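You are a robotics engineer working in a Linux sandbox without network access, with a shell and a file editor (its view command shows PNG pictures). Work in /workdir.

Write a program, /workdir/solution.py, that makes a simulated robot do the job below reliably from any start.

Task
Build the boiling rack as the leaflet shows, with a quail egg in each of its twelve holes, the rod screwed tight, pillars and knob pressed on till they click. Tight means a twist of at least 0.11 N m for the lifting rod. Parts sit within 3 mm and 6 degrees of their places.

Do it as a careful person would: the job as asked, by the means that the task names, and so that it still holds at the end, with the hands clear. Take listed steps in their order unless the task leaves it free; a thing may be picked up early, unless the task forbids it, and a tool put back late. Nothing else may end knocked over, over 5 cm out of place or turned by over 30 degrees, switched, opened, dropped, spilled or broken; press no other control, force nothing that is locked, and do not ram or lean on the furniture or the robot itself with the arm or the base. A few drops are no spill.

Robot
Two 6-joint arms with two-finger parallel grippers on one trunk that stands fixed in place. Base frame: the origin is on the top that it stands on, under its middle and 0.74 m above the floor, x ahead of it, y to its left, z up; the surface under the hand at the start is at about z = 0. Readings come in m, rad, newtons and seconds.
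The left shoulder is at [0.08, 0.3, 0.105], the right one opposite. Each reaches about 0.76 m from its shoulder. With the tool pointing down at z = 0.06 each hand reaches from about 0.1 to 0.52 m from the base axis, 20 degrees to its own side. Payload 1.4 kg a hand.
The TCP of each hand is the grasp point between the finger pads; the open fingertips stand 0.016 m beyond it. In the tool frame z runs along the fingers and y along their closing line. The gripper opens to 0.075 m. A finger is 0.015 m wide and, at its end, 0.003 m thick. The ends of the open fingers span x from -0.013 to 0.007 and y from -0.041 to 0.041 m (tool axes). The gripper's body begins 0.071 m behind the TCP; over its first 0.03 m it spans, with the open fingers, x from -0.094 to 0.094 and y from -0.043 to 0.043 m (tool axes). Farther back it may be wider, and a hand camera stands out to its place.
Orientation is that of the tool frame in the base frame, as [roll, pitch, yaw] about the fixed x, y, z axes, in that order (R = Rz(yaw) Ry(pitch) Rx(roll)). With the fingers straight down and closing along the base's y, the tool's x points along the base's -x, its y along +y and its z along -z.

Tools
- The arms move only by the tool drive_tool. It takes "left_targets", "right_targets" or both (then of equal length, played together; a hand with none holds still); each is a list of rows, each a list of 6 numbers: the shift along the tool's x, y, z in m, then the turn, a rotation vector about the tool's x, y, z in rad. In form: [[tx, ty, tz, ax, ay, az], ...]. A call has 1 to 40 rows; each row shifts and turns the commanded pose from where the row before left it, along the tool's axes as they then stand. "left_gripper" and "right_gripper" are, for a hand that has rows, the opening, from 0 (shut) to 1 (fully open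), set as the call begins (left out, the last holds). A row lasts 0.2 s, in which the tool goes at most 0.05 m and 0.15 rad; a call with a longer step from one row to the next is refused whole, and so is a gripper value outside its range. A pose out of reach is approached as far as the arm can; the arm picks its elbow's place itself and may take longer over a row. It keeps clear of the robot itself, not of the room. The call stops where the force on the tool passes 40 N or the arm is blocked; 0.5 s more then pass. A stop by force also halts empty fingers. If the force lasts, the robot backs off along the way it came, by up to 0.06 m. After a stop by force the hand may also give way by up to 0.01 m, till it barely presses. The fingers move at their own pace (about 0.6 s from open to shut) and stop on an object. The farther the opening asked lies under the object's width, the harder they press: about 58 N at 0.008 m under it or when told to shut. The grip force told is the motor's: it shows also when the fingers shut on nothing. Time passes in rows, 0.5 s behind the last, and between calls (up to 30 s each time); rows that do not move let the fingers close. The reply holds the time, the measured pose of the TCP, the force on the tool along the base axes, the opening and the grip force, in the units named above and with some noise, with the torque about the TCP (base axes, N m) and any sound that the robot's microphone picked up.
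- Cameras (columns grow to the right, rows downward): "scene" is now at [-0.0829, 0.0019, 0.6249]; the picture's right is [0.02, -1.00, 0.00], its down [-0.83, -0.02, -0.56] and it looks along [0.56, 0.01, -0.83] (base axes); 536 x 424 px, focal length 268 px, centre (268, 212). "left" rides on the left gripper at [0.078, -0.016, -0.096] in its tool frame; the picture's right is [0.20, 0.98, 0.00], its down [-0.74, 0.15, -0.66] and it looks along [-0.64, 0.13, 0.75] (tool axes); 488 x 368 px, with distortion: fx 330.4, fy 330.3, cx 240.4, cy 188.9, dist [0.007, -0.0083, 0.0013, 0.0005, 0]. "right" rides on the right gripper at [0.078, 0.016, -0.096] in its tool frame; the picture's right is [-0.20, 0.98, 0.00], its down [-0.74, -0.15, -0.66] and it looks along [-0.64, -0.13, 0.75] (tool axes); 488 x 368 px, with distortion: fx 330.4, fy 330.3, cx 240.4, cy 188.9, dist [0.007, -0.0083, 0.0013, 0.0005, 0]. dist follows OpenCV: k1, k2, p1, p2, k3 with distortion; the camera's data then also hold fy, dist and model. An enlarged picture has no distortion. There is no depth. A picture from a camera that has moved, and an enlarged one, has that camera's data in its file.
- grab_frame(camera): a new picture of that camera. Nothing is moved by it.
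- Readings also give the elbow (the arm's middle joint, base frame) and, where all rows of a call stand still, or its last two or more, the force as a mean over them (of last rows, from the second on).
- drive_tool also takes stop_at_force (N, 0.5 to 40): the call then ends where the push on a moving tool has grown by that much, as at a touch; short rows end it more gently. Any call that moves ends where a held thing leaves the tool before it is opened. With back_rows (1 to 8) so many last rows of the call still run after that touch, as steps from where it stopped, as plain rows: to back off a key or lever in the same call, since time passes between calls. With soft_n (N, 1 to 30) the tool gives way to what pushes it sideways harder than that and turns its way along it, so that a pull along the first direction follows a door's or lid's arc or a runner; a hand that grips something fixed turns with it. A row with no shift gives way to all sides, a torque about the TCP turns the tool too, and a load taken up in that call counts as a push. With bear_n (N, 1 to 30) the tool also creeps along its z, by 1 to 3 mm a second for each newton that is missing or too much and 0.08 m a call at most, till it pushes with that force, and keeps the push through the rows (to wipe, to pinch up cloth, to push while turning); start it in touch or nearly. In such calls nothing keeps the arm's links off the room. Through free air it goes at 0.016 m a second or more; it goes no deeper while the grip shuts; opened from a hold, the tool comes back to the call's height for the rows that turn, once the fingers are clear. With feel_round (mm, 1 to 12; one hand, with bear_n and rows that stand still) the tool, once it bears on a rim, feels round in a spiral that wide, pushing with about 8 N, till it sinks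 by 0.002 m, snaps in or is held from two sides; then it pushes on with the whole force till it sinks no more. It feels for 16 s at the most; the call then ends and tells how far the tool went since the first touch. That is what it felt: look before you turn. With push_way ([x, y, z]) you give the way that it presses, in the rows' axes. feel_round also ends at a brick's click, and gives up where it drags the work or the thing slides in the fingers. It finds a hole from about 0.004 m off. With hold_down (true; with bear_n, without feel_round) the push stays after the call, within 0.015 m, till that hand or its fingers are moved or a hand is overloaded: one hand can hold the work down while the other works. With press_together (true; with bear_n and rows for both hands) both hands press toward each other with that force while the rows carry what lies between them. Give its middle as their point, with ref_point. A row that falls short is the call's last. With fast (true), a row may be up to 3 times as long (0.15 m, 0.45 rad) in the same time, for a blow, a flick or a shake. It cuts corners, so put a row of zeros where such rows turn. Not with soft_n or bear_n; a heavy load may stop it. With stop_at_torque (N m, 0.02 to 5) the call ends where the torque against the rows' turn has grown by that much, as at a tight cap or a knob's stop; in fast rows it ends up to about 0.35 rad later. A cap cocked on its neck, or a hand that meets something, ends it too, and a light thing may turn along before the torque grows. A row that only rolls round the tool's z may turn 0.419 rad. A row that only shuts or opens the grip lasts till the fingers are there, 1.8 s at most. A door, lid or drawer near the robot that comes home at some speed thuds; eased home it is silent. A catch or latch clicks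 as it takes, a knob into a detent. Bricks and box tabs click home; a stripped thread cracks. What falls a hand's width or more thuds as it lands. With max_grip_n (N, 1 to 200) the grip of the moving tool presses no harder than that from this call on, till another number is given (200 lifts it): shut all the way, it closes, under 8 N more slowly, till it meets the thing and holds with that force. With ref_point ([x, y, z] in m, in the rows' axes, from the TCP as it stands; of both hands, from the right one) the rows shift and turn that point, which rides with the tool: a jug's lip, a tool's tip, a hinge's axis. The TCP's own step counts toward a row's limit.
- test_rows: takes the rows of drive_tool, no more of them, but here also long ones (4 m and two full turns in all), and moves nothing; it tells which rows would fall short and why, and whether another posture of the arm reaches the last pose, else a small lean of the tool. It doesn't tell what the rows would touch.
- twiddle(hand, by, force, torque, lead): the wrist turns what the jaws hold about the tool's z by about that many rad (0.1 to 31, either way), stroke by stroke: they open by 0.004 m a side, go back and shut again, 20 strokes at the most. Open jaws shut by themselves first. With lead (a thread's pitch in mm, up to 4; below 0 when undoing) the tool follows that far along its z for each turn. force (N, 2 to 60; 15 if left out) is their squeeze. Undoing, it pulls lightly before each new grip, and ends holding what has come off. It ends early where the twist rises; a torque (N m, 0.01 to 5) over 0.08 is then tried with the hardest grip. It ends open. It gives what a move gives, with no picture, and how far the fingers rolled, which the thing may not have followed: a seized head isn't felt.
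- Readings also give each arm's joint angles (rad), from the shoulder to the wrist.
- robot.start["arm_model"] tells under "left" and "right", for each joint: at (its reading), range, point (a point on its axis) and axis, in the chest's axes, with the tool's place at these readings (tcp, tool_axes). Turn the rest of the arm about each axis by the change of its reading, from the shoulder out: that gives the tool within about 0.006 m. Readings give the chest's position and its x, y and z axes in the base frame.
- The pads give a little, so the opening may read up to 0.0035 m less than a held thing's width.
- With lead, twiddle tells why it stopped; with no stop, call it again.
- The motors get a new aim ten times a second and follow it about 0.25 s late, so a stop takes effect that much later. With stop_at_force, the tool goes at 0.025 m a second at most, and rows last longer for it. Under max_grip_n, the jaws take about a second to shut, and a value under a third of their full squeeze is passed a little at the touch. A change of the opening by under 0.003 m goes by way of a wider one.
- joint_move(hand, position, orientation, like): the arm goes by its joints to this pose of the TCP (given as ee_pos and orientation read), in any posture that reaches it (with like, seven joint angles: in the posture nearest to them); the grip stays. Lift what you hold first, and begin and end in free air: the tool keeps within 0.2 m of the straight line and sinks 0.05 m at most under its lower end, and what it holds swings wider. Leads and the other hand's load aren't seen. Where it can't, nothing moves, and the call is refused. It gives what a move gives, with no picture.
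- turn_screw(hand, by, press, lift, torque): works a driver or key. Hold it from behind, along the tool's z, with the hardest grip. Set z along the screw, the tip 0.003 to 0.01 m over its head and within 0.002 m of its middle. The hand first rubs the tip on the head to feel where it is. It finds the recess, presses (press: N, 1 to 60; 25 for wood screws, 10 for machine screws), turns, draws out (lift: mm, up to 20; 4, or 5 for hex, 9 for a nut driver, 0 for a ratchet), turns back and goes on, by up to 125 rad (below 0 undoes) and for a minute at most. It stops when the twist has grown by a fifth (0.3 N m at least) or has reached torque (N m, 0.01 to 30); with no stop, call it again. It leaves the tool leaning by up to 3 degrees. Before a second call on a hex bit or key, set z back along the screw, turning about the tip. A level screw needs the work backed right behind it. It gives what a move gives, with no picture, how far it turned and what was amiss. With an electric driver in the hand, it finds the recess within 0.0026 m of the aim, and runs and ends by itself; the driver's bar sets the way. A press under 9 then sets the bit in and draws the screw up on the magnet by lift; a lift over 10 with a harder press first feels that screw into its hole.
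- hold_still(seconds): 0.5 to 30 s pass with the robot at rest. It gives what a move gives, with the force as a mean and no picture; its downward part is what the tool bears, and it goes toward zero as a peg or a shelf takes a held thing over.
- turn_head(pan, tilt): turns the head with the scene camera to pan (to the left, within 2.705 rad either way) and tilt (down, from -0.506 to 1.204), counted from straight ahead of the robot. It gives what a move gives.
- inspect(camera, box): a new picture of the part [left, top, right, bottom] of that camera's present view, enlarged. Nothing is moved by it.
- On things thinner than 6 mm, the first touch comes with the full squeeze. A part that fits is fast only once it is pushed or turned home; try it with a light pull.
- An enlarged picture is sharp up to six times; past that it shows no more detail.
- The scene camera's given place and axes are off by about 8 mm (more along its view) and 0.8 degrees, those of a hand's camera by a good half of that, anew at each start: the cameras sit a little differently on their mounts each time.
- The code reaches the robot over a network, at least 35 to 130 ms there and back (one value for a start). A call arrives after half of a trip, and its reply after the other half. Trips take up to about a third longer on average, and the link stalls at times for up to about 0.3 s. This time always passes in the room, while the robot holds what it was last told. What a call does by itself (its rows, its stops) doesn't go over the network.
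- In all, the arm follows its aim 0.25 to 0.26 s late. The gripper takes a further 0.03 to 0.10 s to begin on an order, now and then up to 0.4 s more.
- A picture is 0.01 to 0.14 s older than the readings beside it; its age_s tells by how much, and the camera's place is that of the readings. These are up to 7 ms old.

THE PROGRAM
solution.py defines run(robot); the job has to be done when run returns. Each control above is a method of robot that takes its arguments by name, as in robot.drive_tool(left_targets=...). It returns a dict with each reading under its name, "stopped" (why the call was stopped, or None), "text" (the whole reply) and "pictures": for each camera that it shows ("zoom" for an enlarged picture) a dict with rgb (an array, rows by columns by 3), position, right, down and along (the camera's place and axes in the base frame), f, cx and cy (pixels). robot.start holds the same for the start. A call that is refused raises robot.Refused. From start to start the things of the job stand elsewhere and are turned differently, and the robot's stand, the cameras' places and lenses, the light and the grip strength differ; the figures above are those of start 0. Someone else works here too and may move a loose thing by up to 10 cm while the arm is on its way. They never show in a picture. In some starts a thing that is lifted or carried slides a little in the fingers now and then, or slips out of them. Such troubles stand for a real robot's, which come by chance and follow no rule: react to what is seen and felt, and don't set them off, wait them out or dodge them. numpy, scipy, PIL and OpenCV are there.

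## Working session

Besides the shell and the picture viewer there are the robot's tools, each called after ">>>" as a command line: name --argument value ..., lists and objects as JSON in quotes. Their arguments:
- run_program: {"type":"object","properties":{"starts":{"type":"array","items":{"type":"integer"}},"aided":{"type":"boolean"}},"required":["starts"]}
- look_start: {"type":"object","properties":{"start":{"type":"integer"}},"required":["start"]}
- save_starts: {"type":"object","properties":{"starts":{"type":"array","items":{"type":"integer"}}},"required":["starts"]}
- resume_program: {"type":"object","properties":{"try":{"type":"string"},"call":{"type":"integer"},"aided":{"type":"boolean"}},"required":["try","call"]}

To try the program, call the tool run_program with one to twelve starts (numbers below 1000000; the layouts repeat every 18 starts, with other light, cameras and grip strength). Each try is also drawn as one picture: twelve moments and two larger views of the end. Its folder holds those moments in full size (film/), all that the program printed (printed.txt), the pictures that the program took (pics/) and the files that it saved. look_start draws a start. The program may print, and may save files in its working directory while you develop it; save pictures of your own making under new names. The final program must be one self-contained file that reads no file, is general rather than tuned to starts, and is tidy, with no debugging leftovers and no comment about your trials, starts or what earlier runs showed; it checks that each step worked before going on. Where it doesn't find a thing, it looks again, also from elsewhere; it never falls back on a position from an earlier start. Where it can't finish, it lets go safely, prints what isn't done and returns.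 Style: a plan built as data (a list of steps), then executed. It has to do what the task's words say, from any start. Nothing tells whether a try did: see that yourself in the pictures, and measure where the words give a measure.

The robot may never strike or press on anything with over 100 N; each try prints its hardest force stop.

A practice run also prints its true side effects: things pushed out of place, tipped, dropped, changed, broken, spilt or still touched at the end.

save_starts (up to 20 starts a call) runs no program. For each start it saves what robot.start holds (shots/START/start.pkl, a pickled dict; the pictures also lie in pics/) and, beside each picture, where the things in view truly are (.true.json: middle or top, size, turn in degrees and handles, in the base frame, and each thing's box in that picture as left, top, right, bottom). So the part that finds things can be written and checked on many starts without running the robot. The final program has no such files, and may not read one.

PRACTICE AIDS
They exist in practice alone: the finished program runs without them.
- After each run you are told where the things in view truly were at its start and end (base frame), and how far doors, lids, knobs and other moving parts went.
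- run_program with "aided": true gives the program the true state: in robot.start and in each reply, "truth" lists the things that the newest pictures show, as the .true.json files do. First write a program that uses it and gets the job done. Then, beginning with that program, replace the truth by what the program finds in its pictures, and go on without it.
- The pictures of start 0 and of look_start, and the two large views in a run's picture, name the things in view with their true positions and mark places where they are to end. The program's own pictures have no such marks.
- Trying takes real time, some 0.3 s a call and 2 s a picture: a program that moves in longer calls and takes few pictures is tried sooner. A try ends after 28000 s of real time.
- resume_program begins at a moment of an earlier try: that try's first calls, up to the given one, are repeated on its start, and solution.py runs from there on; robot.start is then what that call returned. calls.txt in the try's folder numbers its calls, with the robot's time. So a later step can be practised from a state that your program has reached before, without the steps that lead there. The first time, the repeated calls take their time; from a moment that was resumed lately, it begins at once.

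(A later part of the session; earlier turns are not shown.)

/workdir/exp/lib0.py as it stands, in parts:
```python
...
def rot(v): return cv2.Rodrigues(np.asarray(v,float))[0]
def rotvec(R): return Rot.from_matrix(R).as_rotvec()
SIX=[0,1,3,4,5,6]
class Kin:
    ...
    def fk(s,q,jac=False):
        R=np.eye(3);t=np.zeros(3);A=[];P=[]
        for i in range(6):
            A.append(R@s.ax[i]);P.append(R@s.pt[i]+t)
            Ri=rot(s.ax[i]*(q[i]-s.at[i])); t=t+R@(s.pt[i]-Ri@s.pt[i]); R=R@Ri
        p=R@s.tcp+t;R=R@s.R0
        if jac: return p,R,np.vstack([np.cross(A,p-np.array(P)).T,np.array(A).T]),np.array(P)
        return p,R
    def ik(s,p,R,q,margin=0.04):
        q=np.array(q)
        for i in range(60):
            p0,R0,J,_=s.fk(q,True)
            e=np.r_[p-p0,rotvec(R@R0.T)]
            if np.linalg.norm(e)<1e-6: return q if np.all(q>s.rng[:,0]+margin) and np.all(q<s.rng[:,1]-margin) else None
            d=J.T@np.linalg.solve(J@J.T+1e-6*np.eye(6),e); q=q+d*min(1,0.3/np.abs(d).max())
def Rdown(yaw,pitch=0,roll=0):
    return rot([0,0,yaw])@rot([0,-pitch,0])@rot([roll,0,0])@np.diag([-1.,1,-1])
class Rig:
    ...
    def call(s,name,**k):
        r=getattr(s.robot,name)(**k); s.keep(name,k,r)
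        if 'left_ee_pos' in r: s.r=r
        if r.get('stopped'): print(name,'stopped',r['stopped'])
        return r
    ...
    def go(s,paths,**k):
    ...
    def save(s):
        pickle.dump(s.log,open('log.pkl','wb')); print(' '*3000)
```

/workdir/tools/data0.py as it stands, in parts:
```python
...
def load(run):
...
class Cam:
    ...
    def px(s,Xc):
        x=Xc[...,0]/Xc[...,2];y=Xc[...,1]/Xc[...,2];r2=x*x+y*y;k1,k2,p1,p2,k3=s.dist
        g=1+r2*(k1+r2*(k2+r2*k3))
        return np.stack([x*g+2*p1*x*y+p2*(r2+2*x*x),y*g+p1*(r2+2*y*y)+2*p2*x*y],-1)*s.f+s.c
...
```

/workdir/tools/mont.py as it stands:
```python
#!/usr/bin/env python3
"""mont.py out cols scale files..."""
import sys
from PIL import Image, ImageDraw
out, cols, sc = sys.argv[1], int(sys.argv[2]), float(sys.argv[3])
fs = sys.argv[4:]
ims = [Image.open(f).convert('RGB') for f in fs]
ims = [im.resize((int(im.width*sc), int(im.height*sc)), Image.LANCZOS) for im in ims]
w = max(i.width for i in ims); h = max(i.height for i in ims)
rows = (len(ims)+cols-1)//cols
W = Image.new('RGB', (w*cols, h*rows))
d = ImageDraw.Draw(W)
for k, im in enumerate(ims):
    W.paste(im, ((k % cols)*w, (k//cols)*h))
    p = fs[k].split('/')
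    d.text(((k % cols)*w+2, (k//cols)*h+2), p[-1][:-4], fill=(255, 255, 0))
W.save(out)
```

View /tmp/m1.png

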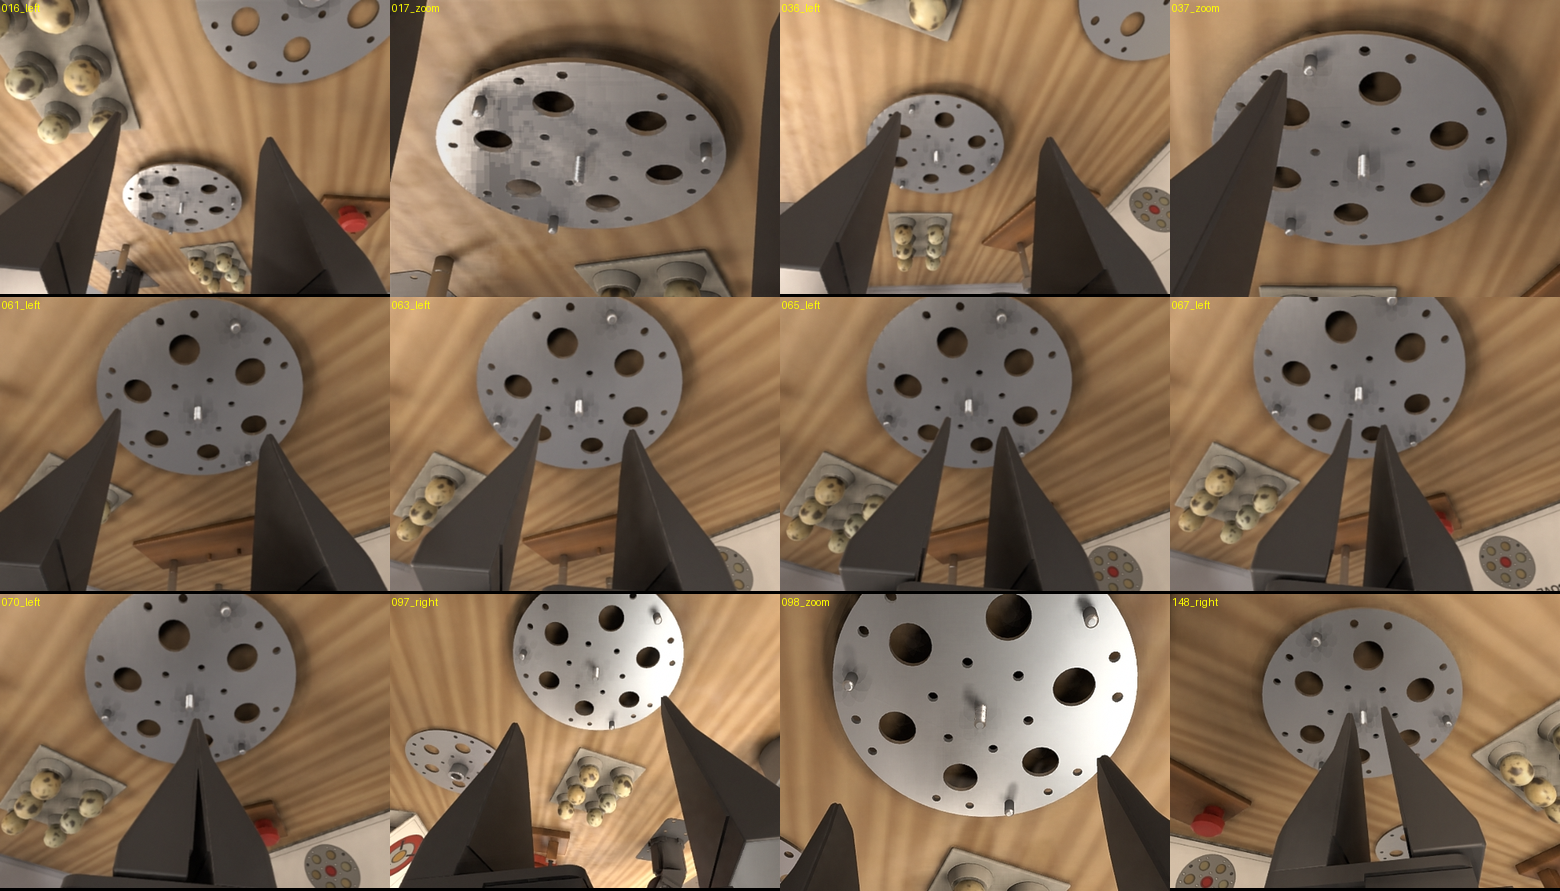

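```bash
cd /workdir
cat > tools/fit0.py <<'EOF'
from data0 import *
def polar(r,deg): a=np.radians(deg); return np.stack([r*np.cos(a),r*np.sin(a)],-1)
k6=np.arange(6)*60
HOLES=np.vstack([np.c_[polar(.048,k6),[.0105]*6],np.c_[polar(.026,k6+30),[.00275]*6],np.c_[polar(.069,np.r_[k6-9,k6+9]),[.00275]*12]])
PEGS=polar(.068,np.array([90,210,330]))
def plate_edges(tier=False):
    X=[];N=[];G=[]
    H=list(HOLES)+([(*p,.0039) for p in PEGS] if tier else [])+[(0,0,-.078)]
    for i,(x,y,r) in enumerate(H):
        n=120 if r<0 else 36 if r>.005 else 12
        d=polar(1,np.arange(n)*360/n); X.append(np.c_[[x,y]+d*r,np.zeros(n)]); N.append(np.c_[d,np.zeros(n)]); G+=[i]*n
    return np.vstack(X),np.vstack(N),np.array(G)
def greyness(rgb):
    f=rgb.astype(np.float32); r=f[::4,::4,2]/(f[::4,::4,0]+1); ok=(f[::4,::4,0]>60)&(f[::4,::4,0]<245)&(r<0.72)
    k=np.median(r[ok]) if ok.sum()>50 else 0.45
    return f[...,2]-np.float32(k)*f[...,0]
def pose(x):
    T=np.eye(4);T[:3,:3]=rot(x[3:6]);T[:3,3]=x[:3];return T
def ap(T,X): return X@T[:3,:3].T+T[:3,3]
def coarse(C,F,T,span=0.05):
    res=0.001; n=int((0.085+span)/res); g=np.arange(-n,n+1)*res
    X=np.stack(np.broadcast_arrays(g[None,:],g[:,None],0.),-1); u=C.px(ap(T,X)).astype(np.float32)
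    im=cv2.remap(np.sqrt(np.maximum(cv2.GaussianBlur(F,(0,0),1),0)+10),u[...,0],u[...,1],cv2.INTER_LINEAR,borderMode=cv2.BORDER_REPLICATE)
    im=cv2.GaussianBlur(im,(0,0),2)-cv2.GaussianBlur(im,(0,0),8)
    best=(-1,)
    for sc in (0.82,0.88,0.94,1,1.06,1.13,1.2):
        for a in range(-30,30,5):
            m=100; t=np.zeros((2*m+1,)*2,np.float32); cv2.circle(t,(m,m),int(78*sc),1,-1)
            for p in polar(48*sc,k6+a): cv2.circle(t,tuple(np.round((p+m)*8).astype(int)),int(10.5*sc*8),0,-1,8,3)
            t=cv2.GaussianBlur(t,(0,0),2)-cv2.GaussianBlur(t,(0,0),8)
            _,v,_,l=cv2.minMaxLoc(cv2.matchTemplate(im,t,cv2.TM_CCORR_NORMED))
            if v>best[0]: best=(v,sc,a,(np.array(l)+m-n)*res)
    v,sc,a,c=best
    T=T@pose([*c,0,0,0,np.radians(a)]); T[:3,3]/=sc
    return T,v
def refine(C,F,T,tier=False,reaches=(4,3,2,1.2,0.8,0.8),fix=None):
    X,N,G=plate_edges(tier); Fs=cv2.GaussianBlur(F,(0,0),0.7); bias=0
    H,W=F.shape
    for mm in reaches:
        u=C.px(ap(T,X)); t=C.px(ap(T,X+1e-4*np.cross([0,0,1],N)))-u; n=np.c_[t[:,1],-t[:,0]]; n/=np.linalg.norm(n,axis=1)[:,None]
        n*=np.sign(np.sum(n*(C.px(ap(T,X+1e-4*N))-u),1))[:,None]
        reach=max(2,round(mm*1e-3*C.f[0]/T[2,3]))
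        s=np.arange(-reach-1,reach+1.01,0.5); pts=(u[:,None]+s[None,:,None]*n[:,None]).astype(np.float32)
        pr=cv2.remap(Fs,pts[...,0],pts[...,1],cv2.INTER_CUBIC,borderMode=cv2.BORDER_REPLICATE); d=pr[:,2:]-pr[:,:-2]; s=s[1:-1]
        i=np.argmax((d*(1-0.5*(s/reach)**2))[:,1:-1],1)+1; r=np.arange(len(i))
        i=np.clip(i+np.argmax(np.stack([d[r,i-1],d[r,i],d[r,i+1]]),0)-1,1,len(s)-2)
        a,b,c=d[r,i-1],d[r,i],d[r,i+1]; off=s[i]+0.5*np.clip(0.5*(a-c)/np.minimum(a-2*b+c,-1e-6),-1,1)
        ok=(b>2.5)&(b>=a)&(b>=c)&(u[:,0]>3)&(u[:,1]>3)&(u[:,0]<W-4)&(u[:,1]<H-4)
        tgt=u+n*off[:,None]; w0=ok*np.minimum(1,b/8)
        if mm<1.5: w0=w0*np.where(G==G.max(),0.2,1)
        for it in range(6):
            u=C.px(ap(T,X)); e=np.sum((tgt-u)*n,1)-bias
            J=np.stack([np.sum((C.px(ap(T@pose(v*1e-5),X))-u)*n,1)/1e-5 for v in np.eye(6)]+[np.ones(len(u))],1)
            sg=max(0.35,reach/4 if mm>1 else 0.35); w=w0/(1+(e/sg)**2)**2
            A=J.T@(J*w[:,None]); dx=np.linalg.solve(A+np.diag([1e3]*3+[1e2]*3+[10]),J.T@(w*e)); T=T@pose(dx); bias+=dx[6]
    inl=ok&(np.abs(e)<0.7)
    return T,dict(n=inl.sum(),rms=np.sqrt(np.mean(e[inl]**2)),bias=bias,cov=np.linalg.inv(A+1e-6*np.eye(7))[:6,:6]*0.3**2,e=e,inl=inl,G=G,u=u,ok=ok)
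def Tof(C): T=np.eye(4);T[:3,:3]=C.R;T[:3,3]=C.p;return T
inv=np.linalg.inv
EOF
cat > /tmp/a.py <<'EOF'
import sys; sys.path.insert(0,'tools')
from fit0 import *
out={}
for s in (0,1,3,14):
    L,P=load(f'004_start{s}'); tr=L[0][2]['truth'][0]
    B=pose([*tr['centre'][:2],0.014,0,0,np.radians(tr['yaw'])]); o=[]
    for i,p in enumerate(P):
        if p['cam']=='scene' and i!=1: continue
        C=Cam(p);F=greyness(C.rgb); T0=inv(Tof(C))@B
        T,v=coarse(C,F,T0,0.07); T,info=refine(C,F,T)
        E=B@inv(T); dp=(E[:3,3]-C.p)*1000; dr=np.degrees(rotvec(E[:3,:3]@C.R.T))
        if s==0 and (p['cam']!='right') : print(p['file'][-13:],'%.2f'%v,info['n'],'%.2f %.2f'%(info['rms'],info['bias']),dp.round(1),dr.round(2),np.degrees(np.sqrt(np.diag(info['cov'])[3:])).round(2))
        o.append(dict(cam=p['cam'],zoom=p['zoom'],T=T,n=info['n'],cov=info['cov'],read=p['read'],qc=p['qc'],Tc=Tof(C),file=p['file']))
    out[s]=(L[0][2],B,o); print(s,[int(x['n']) for x in o])
pickle.dump(out,open('/tmp/cal.pkl','wb'))
EOF
time python3 /tmp/a.py
```

```text
/003_zoom.png 0.94 544 0.19 -0.21 [ 8.8  4.8 -4.4] [0.23 0.03 0.21] [0.04 0.04 0.02]
/013_left.png 0.73 498 0.16 -0.31 [-7.8 17.  -3. ] [-1.76  0.59  3.2 ] [0.06 0.06 0.04]
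/014_zoom.png 0.75 500 0.17 -0.28 [-7.8 17.  -3.9] [-1.88  0.66  3.18] [0.02 0.02 0.02]
/016_left.png 0.72 495 0.19 -0.32 [-7.6 17.6 -2.7] [-1.6   0.47  3.51] [0.05 0.05 0.04]
/017_zoom.png 0.74 495 0.16 -0.28 [-7.4 17.6 -2.9] [-1.71  0.48  3.53] [0.02 0.02 0.02]
/019_left.png 0.83 515 0.21 -0.20 [-13.5  10.6  -4.1] [-2.08  0.06  3.01] [0.05 0.05 0.06]
/020_zoom.png 0.83 548 0.16 -0.22 [-13.3  10.2  -4.6] [-2.12  0.12  2.99] [0.02 0.02 0.02]
/023_left.png 0.84 527 0.17 -0.30 [-9.8 15.4 -3.8] [-0.75  1.33  3.22] [0.04 0.04 0.02]
/024_zoom.png 0.84 532 0.16 -0.26 [-10.   14.9  -3.8] [-0.85  1.37  3.1 ] [0.02 0.02 0.01]
/026_left.png 0.77 502 0.20 -0.28 [-12.5  10.6  -2.5] [-1.65  0.2   3.27] [0.05 0.05 0.04]
/027_zoom.png 0.79 514 0.16 -0.23 [-12.7  10.6  -2.9] [-1.73  0.23  3.28] [0.02 0.02 0.02]
/029_left.png 0.76 465 0.22 -0.26 [-15.3   4.5  -3.2] [-1.77  0.75  2.85] [0.06 0.06 0.05]
/030_zoom.png 0.77 501 0.16 -0.22 [-15.2   4.7  -3.7] [-1.85  0.71  2.82] [0.02 0.02 0.02]
/033_left.png 0.87 541 0.20 -0.27 [-14.1   8.2  -2.1] [-1.16  1.32  2.99] [0.04 0.04 0.03]
/034_zoom.png 0.85 539 0.17 -0.24 [-14.1   8.3  -2.4] [-1.25  1.32  3.  ] [0.02 0.02 0.02]
/036_left.png 0.73 448 0.21 -0.28 [-15.1   4.9  -2.6] [-1.65  0.58  3.03] [0.06 0.06 0.04]
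/037_zoom.png 0.72 465 0.16 -0.23 [-15.    5.1  -3.4] [-1.78  0.56  3.01] [0.03 0.02 0.02]
/040_left.png 0.72 440 0.22 -0.24 [-15.3   2.2  -2.6] [-1.74  0.84  3.02] [0.06 0.05 0.05]
/041_zoom.png 0.70 477 0.17 -0.23 [-15.6   2.2  -3.3] [-1.79  0.78  3.07] [0.02 0.02 0.02]
/043_left.png 0.88 538 0.22 -0.35 [-14.8   0.1   0.1] [-1.    1.17  3.18] [0.06 0.06 0.04]
/044_zoom.png 0.89 550 0.15 -0.23 [-14.9   0.3  -1.1] [-1.12  1.05  3.2 ] [0.02 0.02 0.02]
/046_left.png 0.84 533 0.21 -0.29 [-14.7  -1.8  -1.7] [-1.67  1.49  2.25] [0.05 0.05 0.04]
/047_zoom.png 0.84 531 0.16 -0.22 [-15.2  -1.8  -2.4] [-1.7   1.32  2.27] [0.02 0.02 0.02]
/050_left.png 0.83 507 0.21 -0.29 [-9.4 -3.9  2.6] [-1.04  1.44  2.57] [0.05 0.05 0.03]
/051_zoom.png 0.84 516 0.17 -0.24 [-9.7 -4.2  2.5] [-0.96  1.34  2.59] [0.03 0.03 0.02]
/053_left.png 0.82 530 0.21 -0.33 [-6.5 -7.5  1.4] [-1.18  1.13  3.1 ] [0.06 0.06 0.03]
/054_zoom.png 0.81 533 0.17 -0.25 [-7.  -7.3  0.3] [-1.07  1.    3.13] [0.03 0.03 0.02]
/057_left.png 0.86 545 0.18 -0.28 [ 4.5 -7.6 -0.1] [-1.16  0.77  3.44] [0.04 0.04 0.03]
/058_zoom.png 0.84 544 0.16 -0.26 [ 4.4 -8.  -0.3] [-1.08  0.65  3.44] [0.03 0.03 0.02]
/061_left.png 0.80 483 0.20 -0.32 [-13.    0.6  -1.6] [-1.13  1.16  3.33] [0.05 0.05 0.02]
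/064_left.png 0.79 472 0.20 -0.32 [-12.8  -0.5  -0.3] [-0.97  1.06  2.89] [0.05 0.05 0.02]
/066_left.png 0.79 490 0.20 -0.31 [-12.3   0.4  -0.3] [-0.94  1.1   3.28] [0.05 0.05 0.02]
/068_left.png 0.81 466 0.20 -0.32 [-12.   -0.3  -1. ] [-1.01  0.95  3.3 ] [0.06 0.05 0.02]
/070_left.png 0.84 456 0.19 -0.31 [-12.6   0.2  -0.5] [-0.97  1.09  3.33] [0.06 0.05 0.02]
/072_left.png 0.82 490 0.21 -0.31 [-12.1   0.1  -0.6] [-0.89  1.16  3.17] [0.05 0.05 0.02]
/074_left.png 0.83 482 0.20 -0.31 [-13.5  -0.7  -0.7] [-1.13  1.07  3.01] [0.05 0.05 0.02]
/077_left.png 0.86 480 0.21 -0.31 [-12.4  -0.6  -1. ] [-1.2   0.98  3.3 ] [0.05 0.05 0.02]
/079_left.png 0.88 495 0.22 -0.31 [-12.2   0.2  -0.7] [-0.95  0.97  3.35] [0.05 0.05 0.03]
/081_left.png 0.82 490 0.21 -0.29 [-13.4  -0.8  -0.4] [-1.07  1.1   2.94] [0.05 0.05 0.02]
/083_left.png 0.88 494 0.19 -0.31 [-12.5  -0.4  -0.8] [-1.1   0.81  3.55] [0.05 0.05 0.03]
/085_left.png 0.87 495 0.20 -0.31 [-12.8  -0.6  -0.2] [-0.92  1.11  2.99] [0.05 0.05 0.02]
/087_left.png 0.80 481 0.19 -0.29 [-12.7   0.2  -1. ] [-1.08  1.3   3.22] [0.05 0.05 0.03]
/090_left.png 0.86 494 0.20 -0.32 [-12.3  -1.   -0.3] [-1.26  0.36  3.18] [0.05 0.05 0.03]
0 [544, 498, 500, 495, 495, 515, 548, 527, 532, 502, 514, 465, 501, 541, 539, 448, 465, 440, 477, 538, 550, 533, 531, 507, 516, 530, 533, 545, 544, 483, 472, 490, 466, 456, 490, 482, 480, 495, 490, 494, 495, 481, 494, 533, 533, 517, 551, 497, 495, 549, 546, 528, 527, 478, 479, 502, 545, 507, 525, 512, 513, 510, 514, 470, 474, 469, 481, 508, 513, 494, 507, 499, 477, 470, 469, 458, 508, 517, 508, 491, 476, 506, 511, 515, 501]
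1 [548, 519, 546, 365, 413, 448, 522, 474, 500, 495, 541, 415, 528, 515, 548, 488, 544, 484, 518, 476, 542, 522, 515, 507, 523, 431, 468, 485, 545, 478, 437, 466, 436, 426, 457, 473, 465, 464, 467, 447, 469, 471, 423, 462, 463, 525, 545, 502, 539, 511, 516, 526, 532, 500, 545, 517, 514, 524, 547, 529, 536, 493, 500, 469, 475, 533, 546, 543, 548, 491, 496, 470, 428, 463, 459, 422, 485, 481, 478, 490, 475, 486, 480, 475, 439]
3 [538, 510, 510, 530, 541, 487, 505, 522, 534, 527, 536, 449, 507, 528, 544, 447, 468, 520, 530, 516, 542, 438, 523, 526, 544, 524, 542, 512, 533, 485, 465, 462, 434, 454, 458, 469, 474, 488, 488, 479, 494, 482, 490, 430, 436, 501, 482, 543, 505, 527, 484, 517, 495, 467, 463, 541, 507, 531, 510, 545, 518, 549, 512, 539, 537, 526, 514, 548, 547, 537, 545, 508, 477, 450, 455, 462, 487, 491, 475, 490, 487, 487, 474, 480, 483]
14 [550, 542, 551, 545, 551, 527, 550, 528, 547, 483, 547, 500, 549, 465, 478, 515, 548, 481, 551, 531, 543, 380, 431, 500, 529, 499, 547, 521, 550, 460, 459, 468, 472, 445, 466, 453, 456, 470, 454, 508, 479, 446, 512, 311, 381, 483, 497, 381, 384, 530, 531, 480, 486, 429, 498, 535, 550, 542, 545, 448, 493, 478, 504, 366, 390, 332, 354, 434, 446, 410, 454, 494, 479, 480, 467, 471, 469, 467, 449, 510, 496, 491, 493, 481, 488]
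real	1m42.226s
user	1m41.934s
sys	0m0.408s
```

```bash
cd /workdir; cat > /tmp/b.py <<'EOF'
import sys; sys.path.insert(0,'tools')
from fit0 import *
from scipy.optimize import least_squares
out=pickle.load(open('/tmp/cal.pkl','rb'))
def FK(K,q): p,R=K.fk(q); T=np.eye(4);T[:3,:3]=R;T[:3,3]=p; return T
def grav(K,q):
    p,R,J,P=K.fk(q,True); A=J[3:].T
    ms=[(1,1.2,(P[1]+P[2])/2),(2,0.9,(P[2]+P[3])/2),(3,0.45,(P[3]+P[4])/2),(4,0.4,P[5]),(5,0.7,p+R@[0.005,0,-0.1])]
    return np.array([sum(m*np.cross(c-P[j],[0,0,-9.81])@A[j] for k,m,c in ms if k>=j) for j in range(6)])
for s,(st,B,o) in out.items():
  for h in ('left','right'):
    K=Kin(st['arm_model'][h],np.array(st['chest position']))
    oo=[x for x in o if x['cam']==h]; oo=[x for i,x in enumerate(oo) if x['zoom'] or i>=28]
    Q=np.array([np.array(x['read'][h+'_joint angles'])[SIX] for x in oo]); D=np.array([x['qc'][h] for x in oo])-Q
    G=np.array([grav(K,q) for q in Q]); Tm=[inv(FK(K,q))@x['Tc'] for q,x in zip(Q,oo)]
    def res(v,full=False):
        r=[]
        for x,q,g,d,tm in zip(oo,Q,G,D,Tm):
            Tt=FK(K,q+v[:6]+v[6:12]*g+v[12:18]*np.tanh(d/0.003))
            E=inv(Tt)@B@pose([*v[24:27],0,0,v[27]])@inv(x['T'])@inv(tm@pose(v[18:24]))
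            r.append(np.r_[E[:3,3]*1000,np.degrees(rotvec(E[:3,:3]))])
        if full: return np.array(r)
        return np.r_[(np.array(r)/[.4,.4,.4,.15,.15,.15]).ravel(),v/sig]
    for nm,sg,sb in (('off',1e-6,1e-6),('sag',0.01,1e-6),('play',0.01,0.01)):
        sig=np.r_[[0.05]*6,[sg]*6,[sb]*6,[0.004]*3,[0.01]*3,.0003,.0003,.002,.005]
        v=least_squares(res,np.zeros(28),x_scale=sig,max_nfev=5).x
        print(s,h,nm,res(v,True).std(0).round(2))
    print('   off',np.degrees(v[:6]).round(2),'sag',np.degrees(v[6:12]).round(2),'play',np.degrees(v[12:18]).round(2),'\n   cam',(v[18:21]*1000).round(1),np.degrees(v[21:24]).round(2),'base',(v[24:27]*1000).round(1))
    if s==0 and h=='left': print(np.c_[D[14:]*1000,np.diff(Q,axis=0)[13:]*1000,res(v,True)[14:]].round(2))
EOF
time python3 /tmp/b.py
```

```text
0 left off [0.63 0.61 0.83 0.14 0.19 0.17]
0 left sag [0.54 0.67 0.54 0.11 0.15 0.17]
0 left play [0.52 0.5  0.53 0.08 0.16 0.13]
   off [-0.85 -1.27  3.51 -0.31 -1.63  2.7 ] sag [ 0.    0.09 -0.52  1.27  1.09  0.17] play [-0.11 -0.05 -0.04 -0.   -0.08 -0.05] 
   cam [-4.3 -4.3 -6.4] [0.04 0.13 0.17] base [0.5 0.5 1.8]
[[    9.28   -12.64    -2.       3.21     3.91    -4.93  -149.     -24.      96.    -175.    -147.   -1729.       0.58     0.14     0.2      0.02     0.05    -0.03]
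 [   -5.01     7.73    13.5     -8.74    -8.59     0.86   -19.       5.       4.     -15.     -57.      31.       0.16    -0.       0.36     0.01     0.14     0.13]
 [    0.13     3.99     7.48    -3.86    -5.91    -3.71     5.       0.      14.     -13.      -2.     -31.       0.3      0.84     0.29     0.       0.17    -0.1 ]
 [    3.08   -12.83    -1.52     0.38    -3.51     3.8      2.       0.      -2.      51.       4.      14.      -0.48     0.01     0.07     0.08    -0.07    -0.05]
 [    6.14    -2.39     6.85    -3.39     1.54    -1.73     3.      -2.       2.     -21.       3.     -21.       0.36     0.04     0.01    -0.02     0.11    -0.02]
 [    8.      -4.43    -3.08    -5.2     -7.61    11.15     2.       0.       0.     -30.      -7.      54.       0.1      0.08     0.07     0.04     0.06     0.02]
 [    2.89     2.58    -5.06    -1.63     7.35     1.41   -19.       2.     -11.      18.      16.     -35.       0.02    -1.21     0.09    -0.02    -0.02     0.2 ]
 [    5.45     5.44     8.       2.34     9.1      8.11     4.      -2.      21.      12.      24.       4.      -0.19    -0.11     0.44     0.02     0.07    -0.05]
 [    2.89     1.15    -1.28    -5.98    -7.96     6.27     3.       0.       0.      -5.     -31.       1.       0.11     0.51     0.25     0.01     0.06    -0.13]
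 [   -3.05     8.61    -2.3     -4.75     5.07    10.71    -7.       4.      -5.     -32.       3.      23.       0.15    -0.32     0.08    -0.04     0.05     0.07]
 [    6.91     0.59    -1.59    -2.67     4.89     0.75    16.       0.      -5.      95.       6.     -49.      -0.43     0.04    -0.18    -0.01    -0.08    -0.19]
 [   -4.36    -0.3     -2.06    -4.54    -4.25     1.53    -4.       0.      -7.     -63.     -23.      56.       0.16    -0.12    -0.02     0.06     0.08     0.06]
 [    2.54   -17.88    12.09    -5.41     0.4     -4.87    14.     -16.       5.     -42.      33.     -19.       0.52     0.07     0.38     0.07     0.12    -0.01]
 [    0.58    -0.12    15.53    -0.11    -6.79     0.04    -3.       2.      18.      82.     -45.       0.      -1.54    -0.27    -0.71    -0.11    -0.58     0.08]]
0 right off [0.77 0.68 0.55 0.1  0.2  0.14]
0 right sag [0.75 0.68 0.48 0.11 0.19 0.14]
0 right play [0.65 0.61 0.46 0.11 0.18 0.12]
   off [-0.33  0.58  2.45  0.65  0.79 -3.03] sag [-0.   -0.   -0.28  0.13  0.86 -0.18] play [-0.13 -0.01  0.   -0.    0.01 -0.05] 
   cam [ 2.1  2.  -0.9] [-0.04 -0.14 -0.41] base [ 1.2 -0.7  1.5]
1 left off [0.34 0.86 0.6  0.09 0.16 0.14]
1 left sag [0.31 0.85 0.49 0.07 0.07 0.13]
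1 left play [0.21 0.49 0.48 0.06 0.07 0.09]
   off [ 1.08 -0.62  3.02 -1.6   2.14  1.56] sag [ 0.    0.04 -0.4   0.28  0.41  0.05] play [-0.15 -0.02 -0.03 -0.03 -0.09 -0.05] 
   cam [-0.8  3.5 -2.7] [-0.62 -0.11 -0.13] base [-0.   0.1  2.5]
1 right off [0.37 0.72 0.49 0.09 0.14 0.15]
1 right sag [0.35 0.73 0.48 0.07 0.09 0.15]
1 right play [0.41 0.45 0.43 0.06 0.09 0.12]
   off [-0.36 -0.42  0.23 -0.52 -0.58  1.27] sag [-0.    0.05  0.13  0.27  0.65  0.13] play [-0.13 -0.02  0.04 -0.01 -0.1  -0.08] 
   cam [-4.7  1.2 10.6] [-0.14 -0.33  0.1 ] base [ 0.1 -0.   2. ]
3 left off [0.44 0.76 0.53 0.09 0.13 0.14]
3 left sag [0.42 0.74 0.32 0.07 0.06 0.13]
3 left play [0.33 0.4  0.29 0.05 0.05 0.07]
   off [ 0.11 -0.35  1.37  0.1   0.2   1.65] sag [ 0.    0.06 -0.29  0.55  0.57  0.02] play [-0.16 -0.03 -0.01 -0.02 -0.08 -0.06] 
   cam [-1.7 -4.4 -0.3] [0.2  0.12 0.12] base [-0.2 -0.   1.9]
3 right off [1.09 1.5  2.66 0.39 0.15 0.19]
3 right sag [1.25 1.32 0.82 0.21 0.29 0.17]
3 right play [1.1  1.29 0.8  0.22 0.28 0.11]
   off [ 1.58 -4.45  5.55 -5.97 -1.16  5.75] sag [ 0.    0.44 -0.27  1.23  0.23  0.16] play [-0.24 -0.01  0.01 -0.03  0.02 -0.05] 
   cam [ -3.5   4.7 -11.6] [-0.17 -0.38  0.58] base [-2.   1.9  0.3]
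14 left off [0.41 0.75 0.56 0.13 0.2  0.17]
14 left sag [0.39 0.75 0.52 0.12 0.13 0.17]
14 left play [0.33 0.45 0.47 0.09 0.14 0.13]
   off [ 0.51 -0.13 -0.35 -0.47  0.28 -4.43] sag [-0.    0.04  0.12  0.44  0.31  0.18] play [-0.15 -0.05 -0.03 -0.04 -0.12 -0.08] 
   cam [1.9 0.6 2.8] [ 0.05 -0.21 -0.12] base [-0.3 -0.2 -1.4]
14 right off [0.28 0.86 0.9  0.13 0.21 0.12]
14 right sag [0.29 0.86 0.9  0.1  0.11 0.12]
14 right play [0.38 0.57 0.88 0.09 0.12 0.1 ]
   off [ 0.65 -0.64  2.28 -1.34  1.7   6.37] sag [ 0.    0.04 -0.16  0.    0.92  0.26] play [-0.13  0.01 -0.03 -0.04 -0.09 -0.02] 
   cam [-1.7  0.8 -8. ] [-0.13  0.01  0.47] base [-0.3  0.4 -0.1]
real	0m23.782s
user	0m23.855s
sys	0m0.056s
```

```bash
cd /workdir
cat > exp/e2.py <<'EOF'
def run(robot):
    g=Rig(robot); rng=np.random.default_rng(1)
    T=robot.start['truth']; base=np.array(T[0]['centre']); tier=np.array(T[1]['centre'])
    mode={0.277:0,0.355:1,0.273:3,0.269:6,0.238:7}[T[0]['centre'][0]]
    park={h:np.array([-0.2,-0.45,1.6,1.4,1.57,0]) for h in g.K}
    up={h:g.K[h].at+np.array([0,-0.15,-0.05,0,0,0]) for h in g.K}
    g.go({h:[up[h],park[h]] for h in g.K})
    def proj(p,X):
        d=X-p['position']; z=d@p['along']; return np.array([p['cx']+p['f']*(d@p['right'])/z,p['cy']+p['f']*(d@p['down'])/z]),z
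    def zoom(cam,p,X,rad):
        u,z=proj(p,np.array(X)); H,W=p['rgb'].shape[:2]; b=min(H/2,p['f']*rad/z); a=b*W/H
        u=np.clip(u,[a,b],[W-a,H-b])
        return g.call('inspect',camera=cam,box=[int(u[0]-a),int(u[1]-b),int(u[0]+a),int(u[1]+b)])
    grab=lambda c:g.call('grab_frame',camera=c)['pictures'][c]
    lift=np.array([0,-0.2,-0.1,0,0,0])
    def to(h,p,R,**k):
        q=g.K[h].ik(np.array(p),R,g.K[h].at)
        if q is None: print('no ik',h,p); return False
        g.go({h:[g.qc[h]+lift,q+lift,q,q]},**k); return True
    if mode==0:
        h='right'
        for X,rad,z in (([0.273,-0.235,0.028],0.04,0.075),([0.423,-0.262,0.071],0.075,0.13),([0.554,-0.224,0.013],0.03,0.17),([0.277,0.055,0.02],0.025,0.07)):
            X=np.array(X); hd=np.arctan2(X[1]+0.3,X[0]-0.06); d=np.array([np.cos(hd),np.sin(hd),0])
            if to(h,np.r_[(X-d*(0.07 if z<0.15 else 0.15))[:2],z],Rdown(hd,0.45)):
                p=grab(h); zoom(h,p,X,rad)
        zoom(h,p,[0.238,-0.001,0.02],0.02)
        zoom(h,p,[0.277,0.055,0.02],0.05)
        g.go({h:[g.qc[h]+lift,park[h]]})
        h='left'
        for X,rad,z in (([0.396,0.265,0.01],0.035,0.07),([0.187,-0.101,0.023],0.035,0.06)):
            X=np.array(X); hd=np.arctan2(X[1]-0.3,X[0]-0.06); d=np.array([np.cos(hd),np.sin(hd),0])
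            if to(h,np.r_[(X-d*0.07)[:2],z],Rdown(hd,0.45)):
                p=grab(h); zoom(h,p,X,rad)
    elif mode==6:
        sc=grab('scene'); zoom('scene',sc,base,0.09)
        to('left',base+[-0.06,0.11,0.09],Rdown(-1.0,0.6))
        for yaw,gr in ((-0.5,1),(0.0,1),(0.57,1),(0.57,0.35),(0.57,0),(1.2,0.35),(2.14,1),(2.14,0.35),(2.14,0),(2.7,1)):
            X=base+[0.02,-0.04,0.07]
            if to('right',X,Rdown(yaw,0),right_gripper=gr):
                grab('right'); p=grab('left'); zoom('left',p,X+[0,0,0.02],0.06); zoom('scene',sc,X+[0,0,0.08],0.14)
    else:
        h='right'; K=g.K[h]; hd=np.arctan2(base[1]+0.3,base[0]-0.06)
        p0=np.r_[base[:2]-0.02*np.array([np.cos(hd),np.sin(hd)]),0.075]; R0=Rdown(hd,0.05)
        to(h,p0,R0); q0=g.qc[h].copy()
        d=np.array([7,14,14,6,8,8])*1e-3
        J=K.fk(q0,True)[2]; sg=np.sign(np.linalg.solve(J,[0,0,-1,0,0,0])+1e-3); print(sg,np.linalg.solve(J,[0,0,-1,0,0,0]))
        pats={1:[[-3,-3,0,0],[-3,-2,-1,0,0]],3:[[2,-1.75,1.5,-1.25,1,-0.75,0],[2.5,-2,1.5,-1,0]],7:[[2.2,-2,1.8,-1.6,1.45,-1.3,1.15,-1,0.85,-0.7,0],[0,0]]}[mode]
        for pat in pats:
            for i in range(12):
                p=p0+rng.normal(size=3)*0.0015
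                q=K.ik(p,R0,q0)
                g.go({h:[q+a*d*sg for a in pat]}); grab(h)
                if i==0: g.call('hold_still',seconds=0.5); grab(h)
                q=K.ik(p-[0,0,0.005],R0,q0)
                g.go({h:[q,q]}); grab(h)
    g.save()
EOF
cat exp/lib0.py exp/e2.py > solution.py
```

```text
(no output)
```

>>> run_program --starts '[0,1,3,6,7]' --aided true

```text
start 0: the program ran to its end; ended at 26 s after 22 calls; force stops 0; side effects: none; picture: runs/005_start0/film.png
truly, at the start (base frame, m): egg rack base middle [0.277, 0.055, 0.016], turned -95.0 degrees; upper egg tier middle [0.396, 0.265, 0.01], turned 102.0 degrees; fresh quail egg middle [0.164, 0.29, 0.023], turned 133.0 degrees; fresh quail egg middle [0.213, 0.296, 0.023], turned 145.0 degrees; fresh quail egg middle [0.169, 0.24, 0.023], turned 56.0 degrees; fresh quail egg middle [0.219, 0.246, 0.023], turned -171.0 degrees; fresh quail egg middle [0.175, 0.191, 0.023], turned 12.0 degrees; fresh quail egg middle [0.225, 0.196, 0.023], turned -140.0 degrees; fresh quail egg middle [0.138, -0.108, 0.023], turned 4.0 degrees; fresh quail egg middle [0.187, -0.101, 0.023], turned 10.0 degrees; fresh quail egg middle [0.145, -0.157, 0.023], turned 13.0 degrees; fresh quail egg middle [0.194, -0.15, 0.023], turned 119.0 degrees; fresh quail egg middle [0.152, -0.207, 0.023], turned -132.0 degrees; fresh quail egg middle [0.201, -0.2, 0.023], turned 69.0 degrees; rack pillar middle [0.478, 0.031, 0.028], turned 116.0 degrees; rack pillar middle [0.443, -0.104, 0.036], turned -7.0 degrees
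truly, at the end (base frame, m): egg rack base middle [0.277, 0.055, 0.016], turned -95.0 degrees; upper egg tier middle [0.396, 0.265, 0.01], turned 102.0 degrees; fresh quail egg middle [0.164, 0.29, 0.023], turned 133.0 degrees; fresh quail egg middle [0.213, 0.296, 0.023], turned 145.0 degrees; fresh quail egg middle [0.169, 0.24, 0.023], turned 56.0 degrees; fresh quail egg middle [0.219, 0.246, 0.023], turned -171.0 degrees; fresh quail egg middle [0.175, 0.191, 0.023], turned 12.0 degrees; fresh quail egg middle [0.225, 0.196, 0.023], turned -140.0 degrees; fresh quail egg middle [0.138, -0.108, 0.023], turned 4.0 degrees; fresh quail egg middle [0.187, -0.101, 0.023], turned 10.0 degrees; fresh quail egg middle [0.145, -0.157, 0.023], turned 13.0 degrees; fresh quail egg middle [0.194, -0.15, 0.023], turned 119.0 degrees; fresh quail egg middle [0.152, -0.207, 0.023], turned -132.0 degrees; fresh quail egg middle [0.201, -0.2, 0.023], turned 69.0 degrees; rack pillar middle [0.478, 0.031, 0.028], turned 116.0 degrees; rack pillar middle [0.443, -0.104, 0.036], turned -7.0 degrees

start 1: the program ran to its end; ended at 72 s after 102 calls; force stops 0; side effects: none; picture: runs/005_start1/film.png
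truly, at the start (base frame, m): egg rack base middle [0.355, -0.04, 0.016], turned -89.0 degrees; upper egg tier middle [0.433, 0.179, 0.01], turned -172.0 degrees; fresh quail egg middle [0.165, 0.205, 0.023], turned 149.0 degrees; fresh quail egg middle [0.211, 0.223, 0.023], turned 161.0 degrees; fresh quail egg middle [0.184, 0.158, 0.023], turned 71.0 degrees; fresh quail egg middle [0.23, 0.177, 0.023], turned -155.0 degrees; fresh quail egg middle [0.202, 0.112, 0.023], turned 27.0 degrees; fresh quail egg middle [0.249, 0.131, 0.023], turned -124.0 degrees; fresh quail egg middle [0.211, -0.211, 0.023], turned 6.0 degrees; fresh quail egg middle [0.26, -0.203, 0.023], turned 12.0 degrees; fresh quail egg middle [0.219, -0.261, 0.023], turned 15.0 degrees; fresh quail egg middle [0.268, -0.252, 0.023], turned 120.0 degrees; fresh quail egg middle [0.228, -0.31, 0.023], turned -130.0 degrees; fresh quail egg middle [0.277, -0.302, 0.023], turned 71.0 degrees; rack pillar middle [0.19, -0.015, 0.028], turned -57.0 degrees; rack pillar middle [0.452, -0.121, 0.007], turned -180.0 degrees
truly, at the end (base frame, m): egg rack base middle [0.355, -0.04, 0.016], turned -89.0 degrees; upper egg tier middle [0.433, 0.179, 0.01], turned -172.0 degrees; fresh quail egg middle [0.165, 0.205, 0.023], turned 149.0 degrees; fresh quail egg middle [0.211, 0.223, 0.023], turned 161.0 degrees; fresh quail egg middle [0.184, 0.158, 0.023], turned 71.0 degrees; fresh quail egg middle [0.23, 0.177, 0.023], turned -155.0 degrees; fresh quail egg middle [0.202, 0.112, 0.023], turned 27.0 degrees; fresh quail egg middle [0.249, 0.131, 0.023], turned -124.0 degrees; fresh quail egg middle [0.211, -0.211, 0.023], turned 6.0 degrees; fresh quail egg middle [0.26, -0.203, 0.023],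 turned 12.0 degrees; fresh quail egg middle [0.219, -0.261, 0.023], turned 15.0 degrees; fresh quail egg middle [0.268, -0.252, 0.023], turned 120.0 degrees; fresh quail egg middle [0.228, -0.31, 0.023], turned -130.0 degrees; fresh quail egg middle [0.277, -0.302, 0.023], turned 71.0 degrees; rack pillar middle [0.19, -0.015, 0.028], turned -57.0 degrees; rack pillar middle [0.452, -0.121, 0.007], turned -180.0 degrees

start 3: the program ran to its end; ended at 82 s after 102 calls; force stops 0; side effects: none; picture: runs/005_start3/film.png
truly, at the start (base frame, m): egg rack base middle [0.273, -0.07, 0.016], turned -94.0 degrees; upper egg tier middle [0.443, 0.14, 0.01], turned -104.0 degrees; fresh quail egg middle [0.226, 0.193, 0.023], turned 114.0 degrees; fresh quail egg middle [0.275, 0.182, 0.023], turned 126.0 degrees; fresh quail egg middle [0.215, 0.144, 0.023], turned 37.0 degrees; fresh quail egg middle [0.264, 0.133, 0.023], turned 170.0 degrees; fresh quail egg middle [0.204, 0.095, 0.023], turned -7.0 degrees; fresh quail egg middle [0.253, 0.084, 0.023], turned -159.0 degrees; fresh quail egg middle [0.236, -0.242, 0.023], turned -2.0 degrees; fresh quail egg middle [0.286, -0.241, 0.023], turned 3.0 degrees; fresh quail egg middle [0.238, -0.292, 0.023], turned 7.0 degrees; fresh quail egg middle [0.288, -0.291, 0.023], turned 112.0 degrees; fresh quail egg middle [0.239, -0.342, 0.023], turned -138.0 degrees; fresh quail egg middle [0.289, -0.341, 0.023], turned 63.0 degrees; rack pillar middle [0.119, -0.189, 0.028], turned -175.0 degrees; rack pillar middle [0.634, -0.324, 0.028], turned -79.0 degrees
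truly, at the end (base frame, m): egg rack base middle [0.273, -0.07, 0.016], turned -94.0 degrees; upper egg tier middle [0.443, 0.14, 0.01], turned -104.0 degrees; fresh quail egg middle [0.226, 0.193, 0.023], turned 114.0 degrees; fresh quail egg middle [0.275, 0.182, 0.023], turned 126.0 degrees; fresh quail egg middle [0.215, 0.144, 0.023], turned 37.0 degrees; fresh quail egg middle [0.264, 0.133, 0.023], turned 170.0 degrees; fresh quail egg middle [0.204, 0.095, 0.023], turned -7.0 degrees; fresh quail egg middle [0.253, 0.084, 0.023], turned -159.0 degrees; fresh quail egg middle [0.236, -0.242, 0.023], turned -2.0 degrees; fresh quail egg middle [0.286, -0.241, 0.023], turned 3.0 degrees; fresh quail egg middle [0.238, -0.292, 0.023], turned 7.0 degrees; fresh quail egg middle [0.288, -0.291, 0.023], turned 112.0 degrees; fresh quail egg middle [0.239, -0.342, 0.023], turned -138.0 degrees; fresh quail egg middle [0.289, -0.341, 0.023], turned 63.0 degrees; rack pillar middle [0.119, -0.189, 0.028], turned -175.0 degrees; rack knob middle [0.479, -0.149, 0.021], turned 1.0 degrees

start 6: the program ran to its end; ended at 36 s after 54 calls; force stops 0; side effects: none; picture: runs/005_start6/film.png
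truly, at the start (base frame, m): egg rack base middle [0.269, 0.027, 0.016], turned -72.0 degrees; upper egg tier middle [0.45, 0.285, 0.01], turned -89.0 degrees; fresh quail egg middle [0.233, 0.277, 0.023], turned 116.0 degrees; fresh quail egg middle [0.282, 0.268, 0.023], turned 128.0 degrees; fresh quail egg middle [0.223, 0.228, 0.023], turned 39.0 degrees; fresh quail egg middle [0.272, 0.219, 0.023], turned 172.0 degrees; fresh quail egg middle [0.214, 0.179, 0.023], turned -6.0 degrees; fresh quail egg middle [0.263, 0.17, 0.023], turned -157.0 degrees; fresh quail egg middle [0.232, -0.114, 0.023], turned -2.0 degrees; fresh quail egg middle [0.282, -0.112, 0.023], turned 4.0 degrees; fresh quail egg middle [0.234, -0.164, 0.023], turned 8.0 degrees; fresh quail egg middle [0.284, -0.162, 0.023], turned 113.0 degrees; fresh quail egg middle [0.237, -0.214, 0.023], turned -137.0 degrees; fresh quail egg middle [0.286, -0.212, 0.023], turned 64.0 degrees; rack pillar middle [0.472, 0.108, 0.028], turned -137.0 degrees; rack pillar middle [0.363, -0.31, 0.028], turned 129.0 degrees
truly, at the end (base frame, m): egg rack base middle [0.269, 0.027, 0.016], turned -72.0 degrees; upper egg tier middle [0.45, 0.285, 0.01], turned -89.0 degrees; fresh quail egg middle [0.233, 0.277, 0.023], turned 116.0 degrees; fresh quail egg middle [0.282, 0.268, 0.023], turned 128.0 degrees; fresh quail egg middle [0.223, 0.228, 0.023], turned 39.0 degrees; fresh quail egg middle [0.272, 0.219, 0.023], turned 172.0 degrees; fresh quail egg middle [0.214, 0.179, 0.023], turned -6.0 degrees; fresh quail egg middle [0.263, 0.17, 0.023], turned -157.0 degrees; fresh quail egg middle [0.232, -0.114, 0.023], turned -2.0 degrees; fresh quail egg middle [0.282, -0.112, 0.023], turned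 4.0 degrees; fresh quail egg middle [0.234, -0.164, 0.023], turned 8.0 degrees; fresh quail egg middle [0.284, -0.162, 0.023], turned 113.0 degrees; fresh quail egg middle [0.237, -0.214, 0.023], turned -137.0 degrees; fresh quail egg middle [0.286, -0.212, 0.023], turned 64.0 degrees; rack pillar middle [0.472, 0.108, 0.028], turned -137.0 degrees; rack pillar middle [0.363, -0.31, 0.028], turned 129.0 degrees

start 7: the program ran to its end; ended at 80 s after 102 calls; force stops 0; side effects: none; picture: runs/005_start7/film.png
truly, at the start (base frame, m): egg rack base middle [0.238, -0.058, 0.016], turned -70.0 degrees; upper egg tier middle [0.435, 0.196, 0.01], turned -98.0 degrees; fresh quail egg middle [0.192, 0.204, 0.023], turned 108.0 degrees; fresh quail egg middle [0.24, 0.188, 0.023], turned 120.0 degrees; fresh quail egg middle [0.176, 0.157, 0.023], turned 30.0 degrees; fresh quail egg middle [0.223, 0.141, 0.023], turned 164.0 degrees; fresh quail egg middle [0.16, 0.11, 0.023], turned -14.0 degrees; fresh quail egg middle [0.207, 0.094, 0.023], turned -165.0 degrees; fresh quail egg middle [0.197, -0.236, 0.023], turned 10.0 degrees; fresh quail egg middle [0.246, -0.224, 0.023], turned 16.0 degrees; fresh quail egg middle [0.209, -0.284, 0.023], turned 19.0 degrees; fresh quail egg middle [0.258, -0.272, 0.023], turned 125.0 degrees; fresh quail egg middle [0.222, -0.333, 0.023], turned -126.0 degrees; fresh quail egg middle [0.27, -0.321, 0.023], turned 75.0 degrees; rack pillar middle [0.383, -0.134, 0.028], turned 1.0 degrees; rack pillar middle [0.362, -0.334, 0.028], turned 162.0 degrees
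truly, at the end (base frame, m): egg rack base middle [0.238, -0.058, 0.016], turned -70.0 degrees; upper egg tier middle [0.435, 0.196, 0.01], turned -98.0 degrees; fresh quail egg middle [0.192, 0.204, 0.023], turned 108.0 degrees; fresh quail egg middle [0.24, 0.188, 0.023], turned 120.0 degrees; fresh quail egg middle [0.176, 0.157, 0.023], turned 30.0 degrees; fresh quail egg middle [0.223, 0.141, 0.023], turned 164.0 degrees; fresh quail egg middle [0.16, 0.11, 0.023], turned -14.0 degrees; fresh quail egg middle [0.207, 0.094, 0.023], turned -165.0 degrees; fresh quail egg middle [0.197, -0.236, 0.023], turned 10.0 degrees; fresh quail egg middle [0.246, -0.224, 0.023], turned 16.0 degrees; fresh quail egg middle [0.209, -0.284, 0.023], turned 19.0 degrees; fresh quail egg middle [0.258, -0.272, 0.023], turned 125.0 degrees; fresh quail egg middle [0.222, -0.333, 0.023], turned -126.0 degrees; fresh quail egg middle [0.27, -0.321, 0.023], turned 75.0 degrees; rack pillar middle [0.383, -0.134, 0.028], turned 1.0 degrees; rack pillar middle [0.362, -0.334, 0.028], turned 162.0 degrees
```

```bash
cd /workdir; cat runs/005*/printed.txt | cut -c1-300 | sed 's/  */ /g'; tools/mont.py /tmp/m.png 4 0.8 runs/005_start0/pics/*zoom.png;  tools/mont.py /tmp/m1.png 5 0.62 runs/005_start6/pics/*zoom.png
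```

```text
resync right [-0.02471012 -0.18493925 -0.15310557 0.03247655 0.00244135 0.00338097] ["right hand out of reach, approached as far as the arm can: row 9 (row 9: the arm would meet the robot's body; short by 0.012 m and 0.035 rad)"]
 
[ 1. 1. 1. -1. 1. 1.] [-1.27810582e-16 2.61657467e-01 3.57169541e+00 -3.83335288e+00
 6.31336570e-16 -1.59231084e-16]
 
[ 1. 1. 1. -1. 1. 1.] [-1.07558048e-18 6.81740663e-01 3.19118724e+00 -3.87292790e+00
 -0.00000000e+00 -0.00000000e+00]
 
 
[ 1. 1. 1. -1. 1. 1.] [ 2.72469937e-16 7.16488452e-01 3.19120660e+00 -3.90769505e+00
 1.38087938e-17 2.76016622e-16]
 
```

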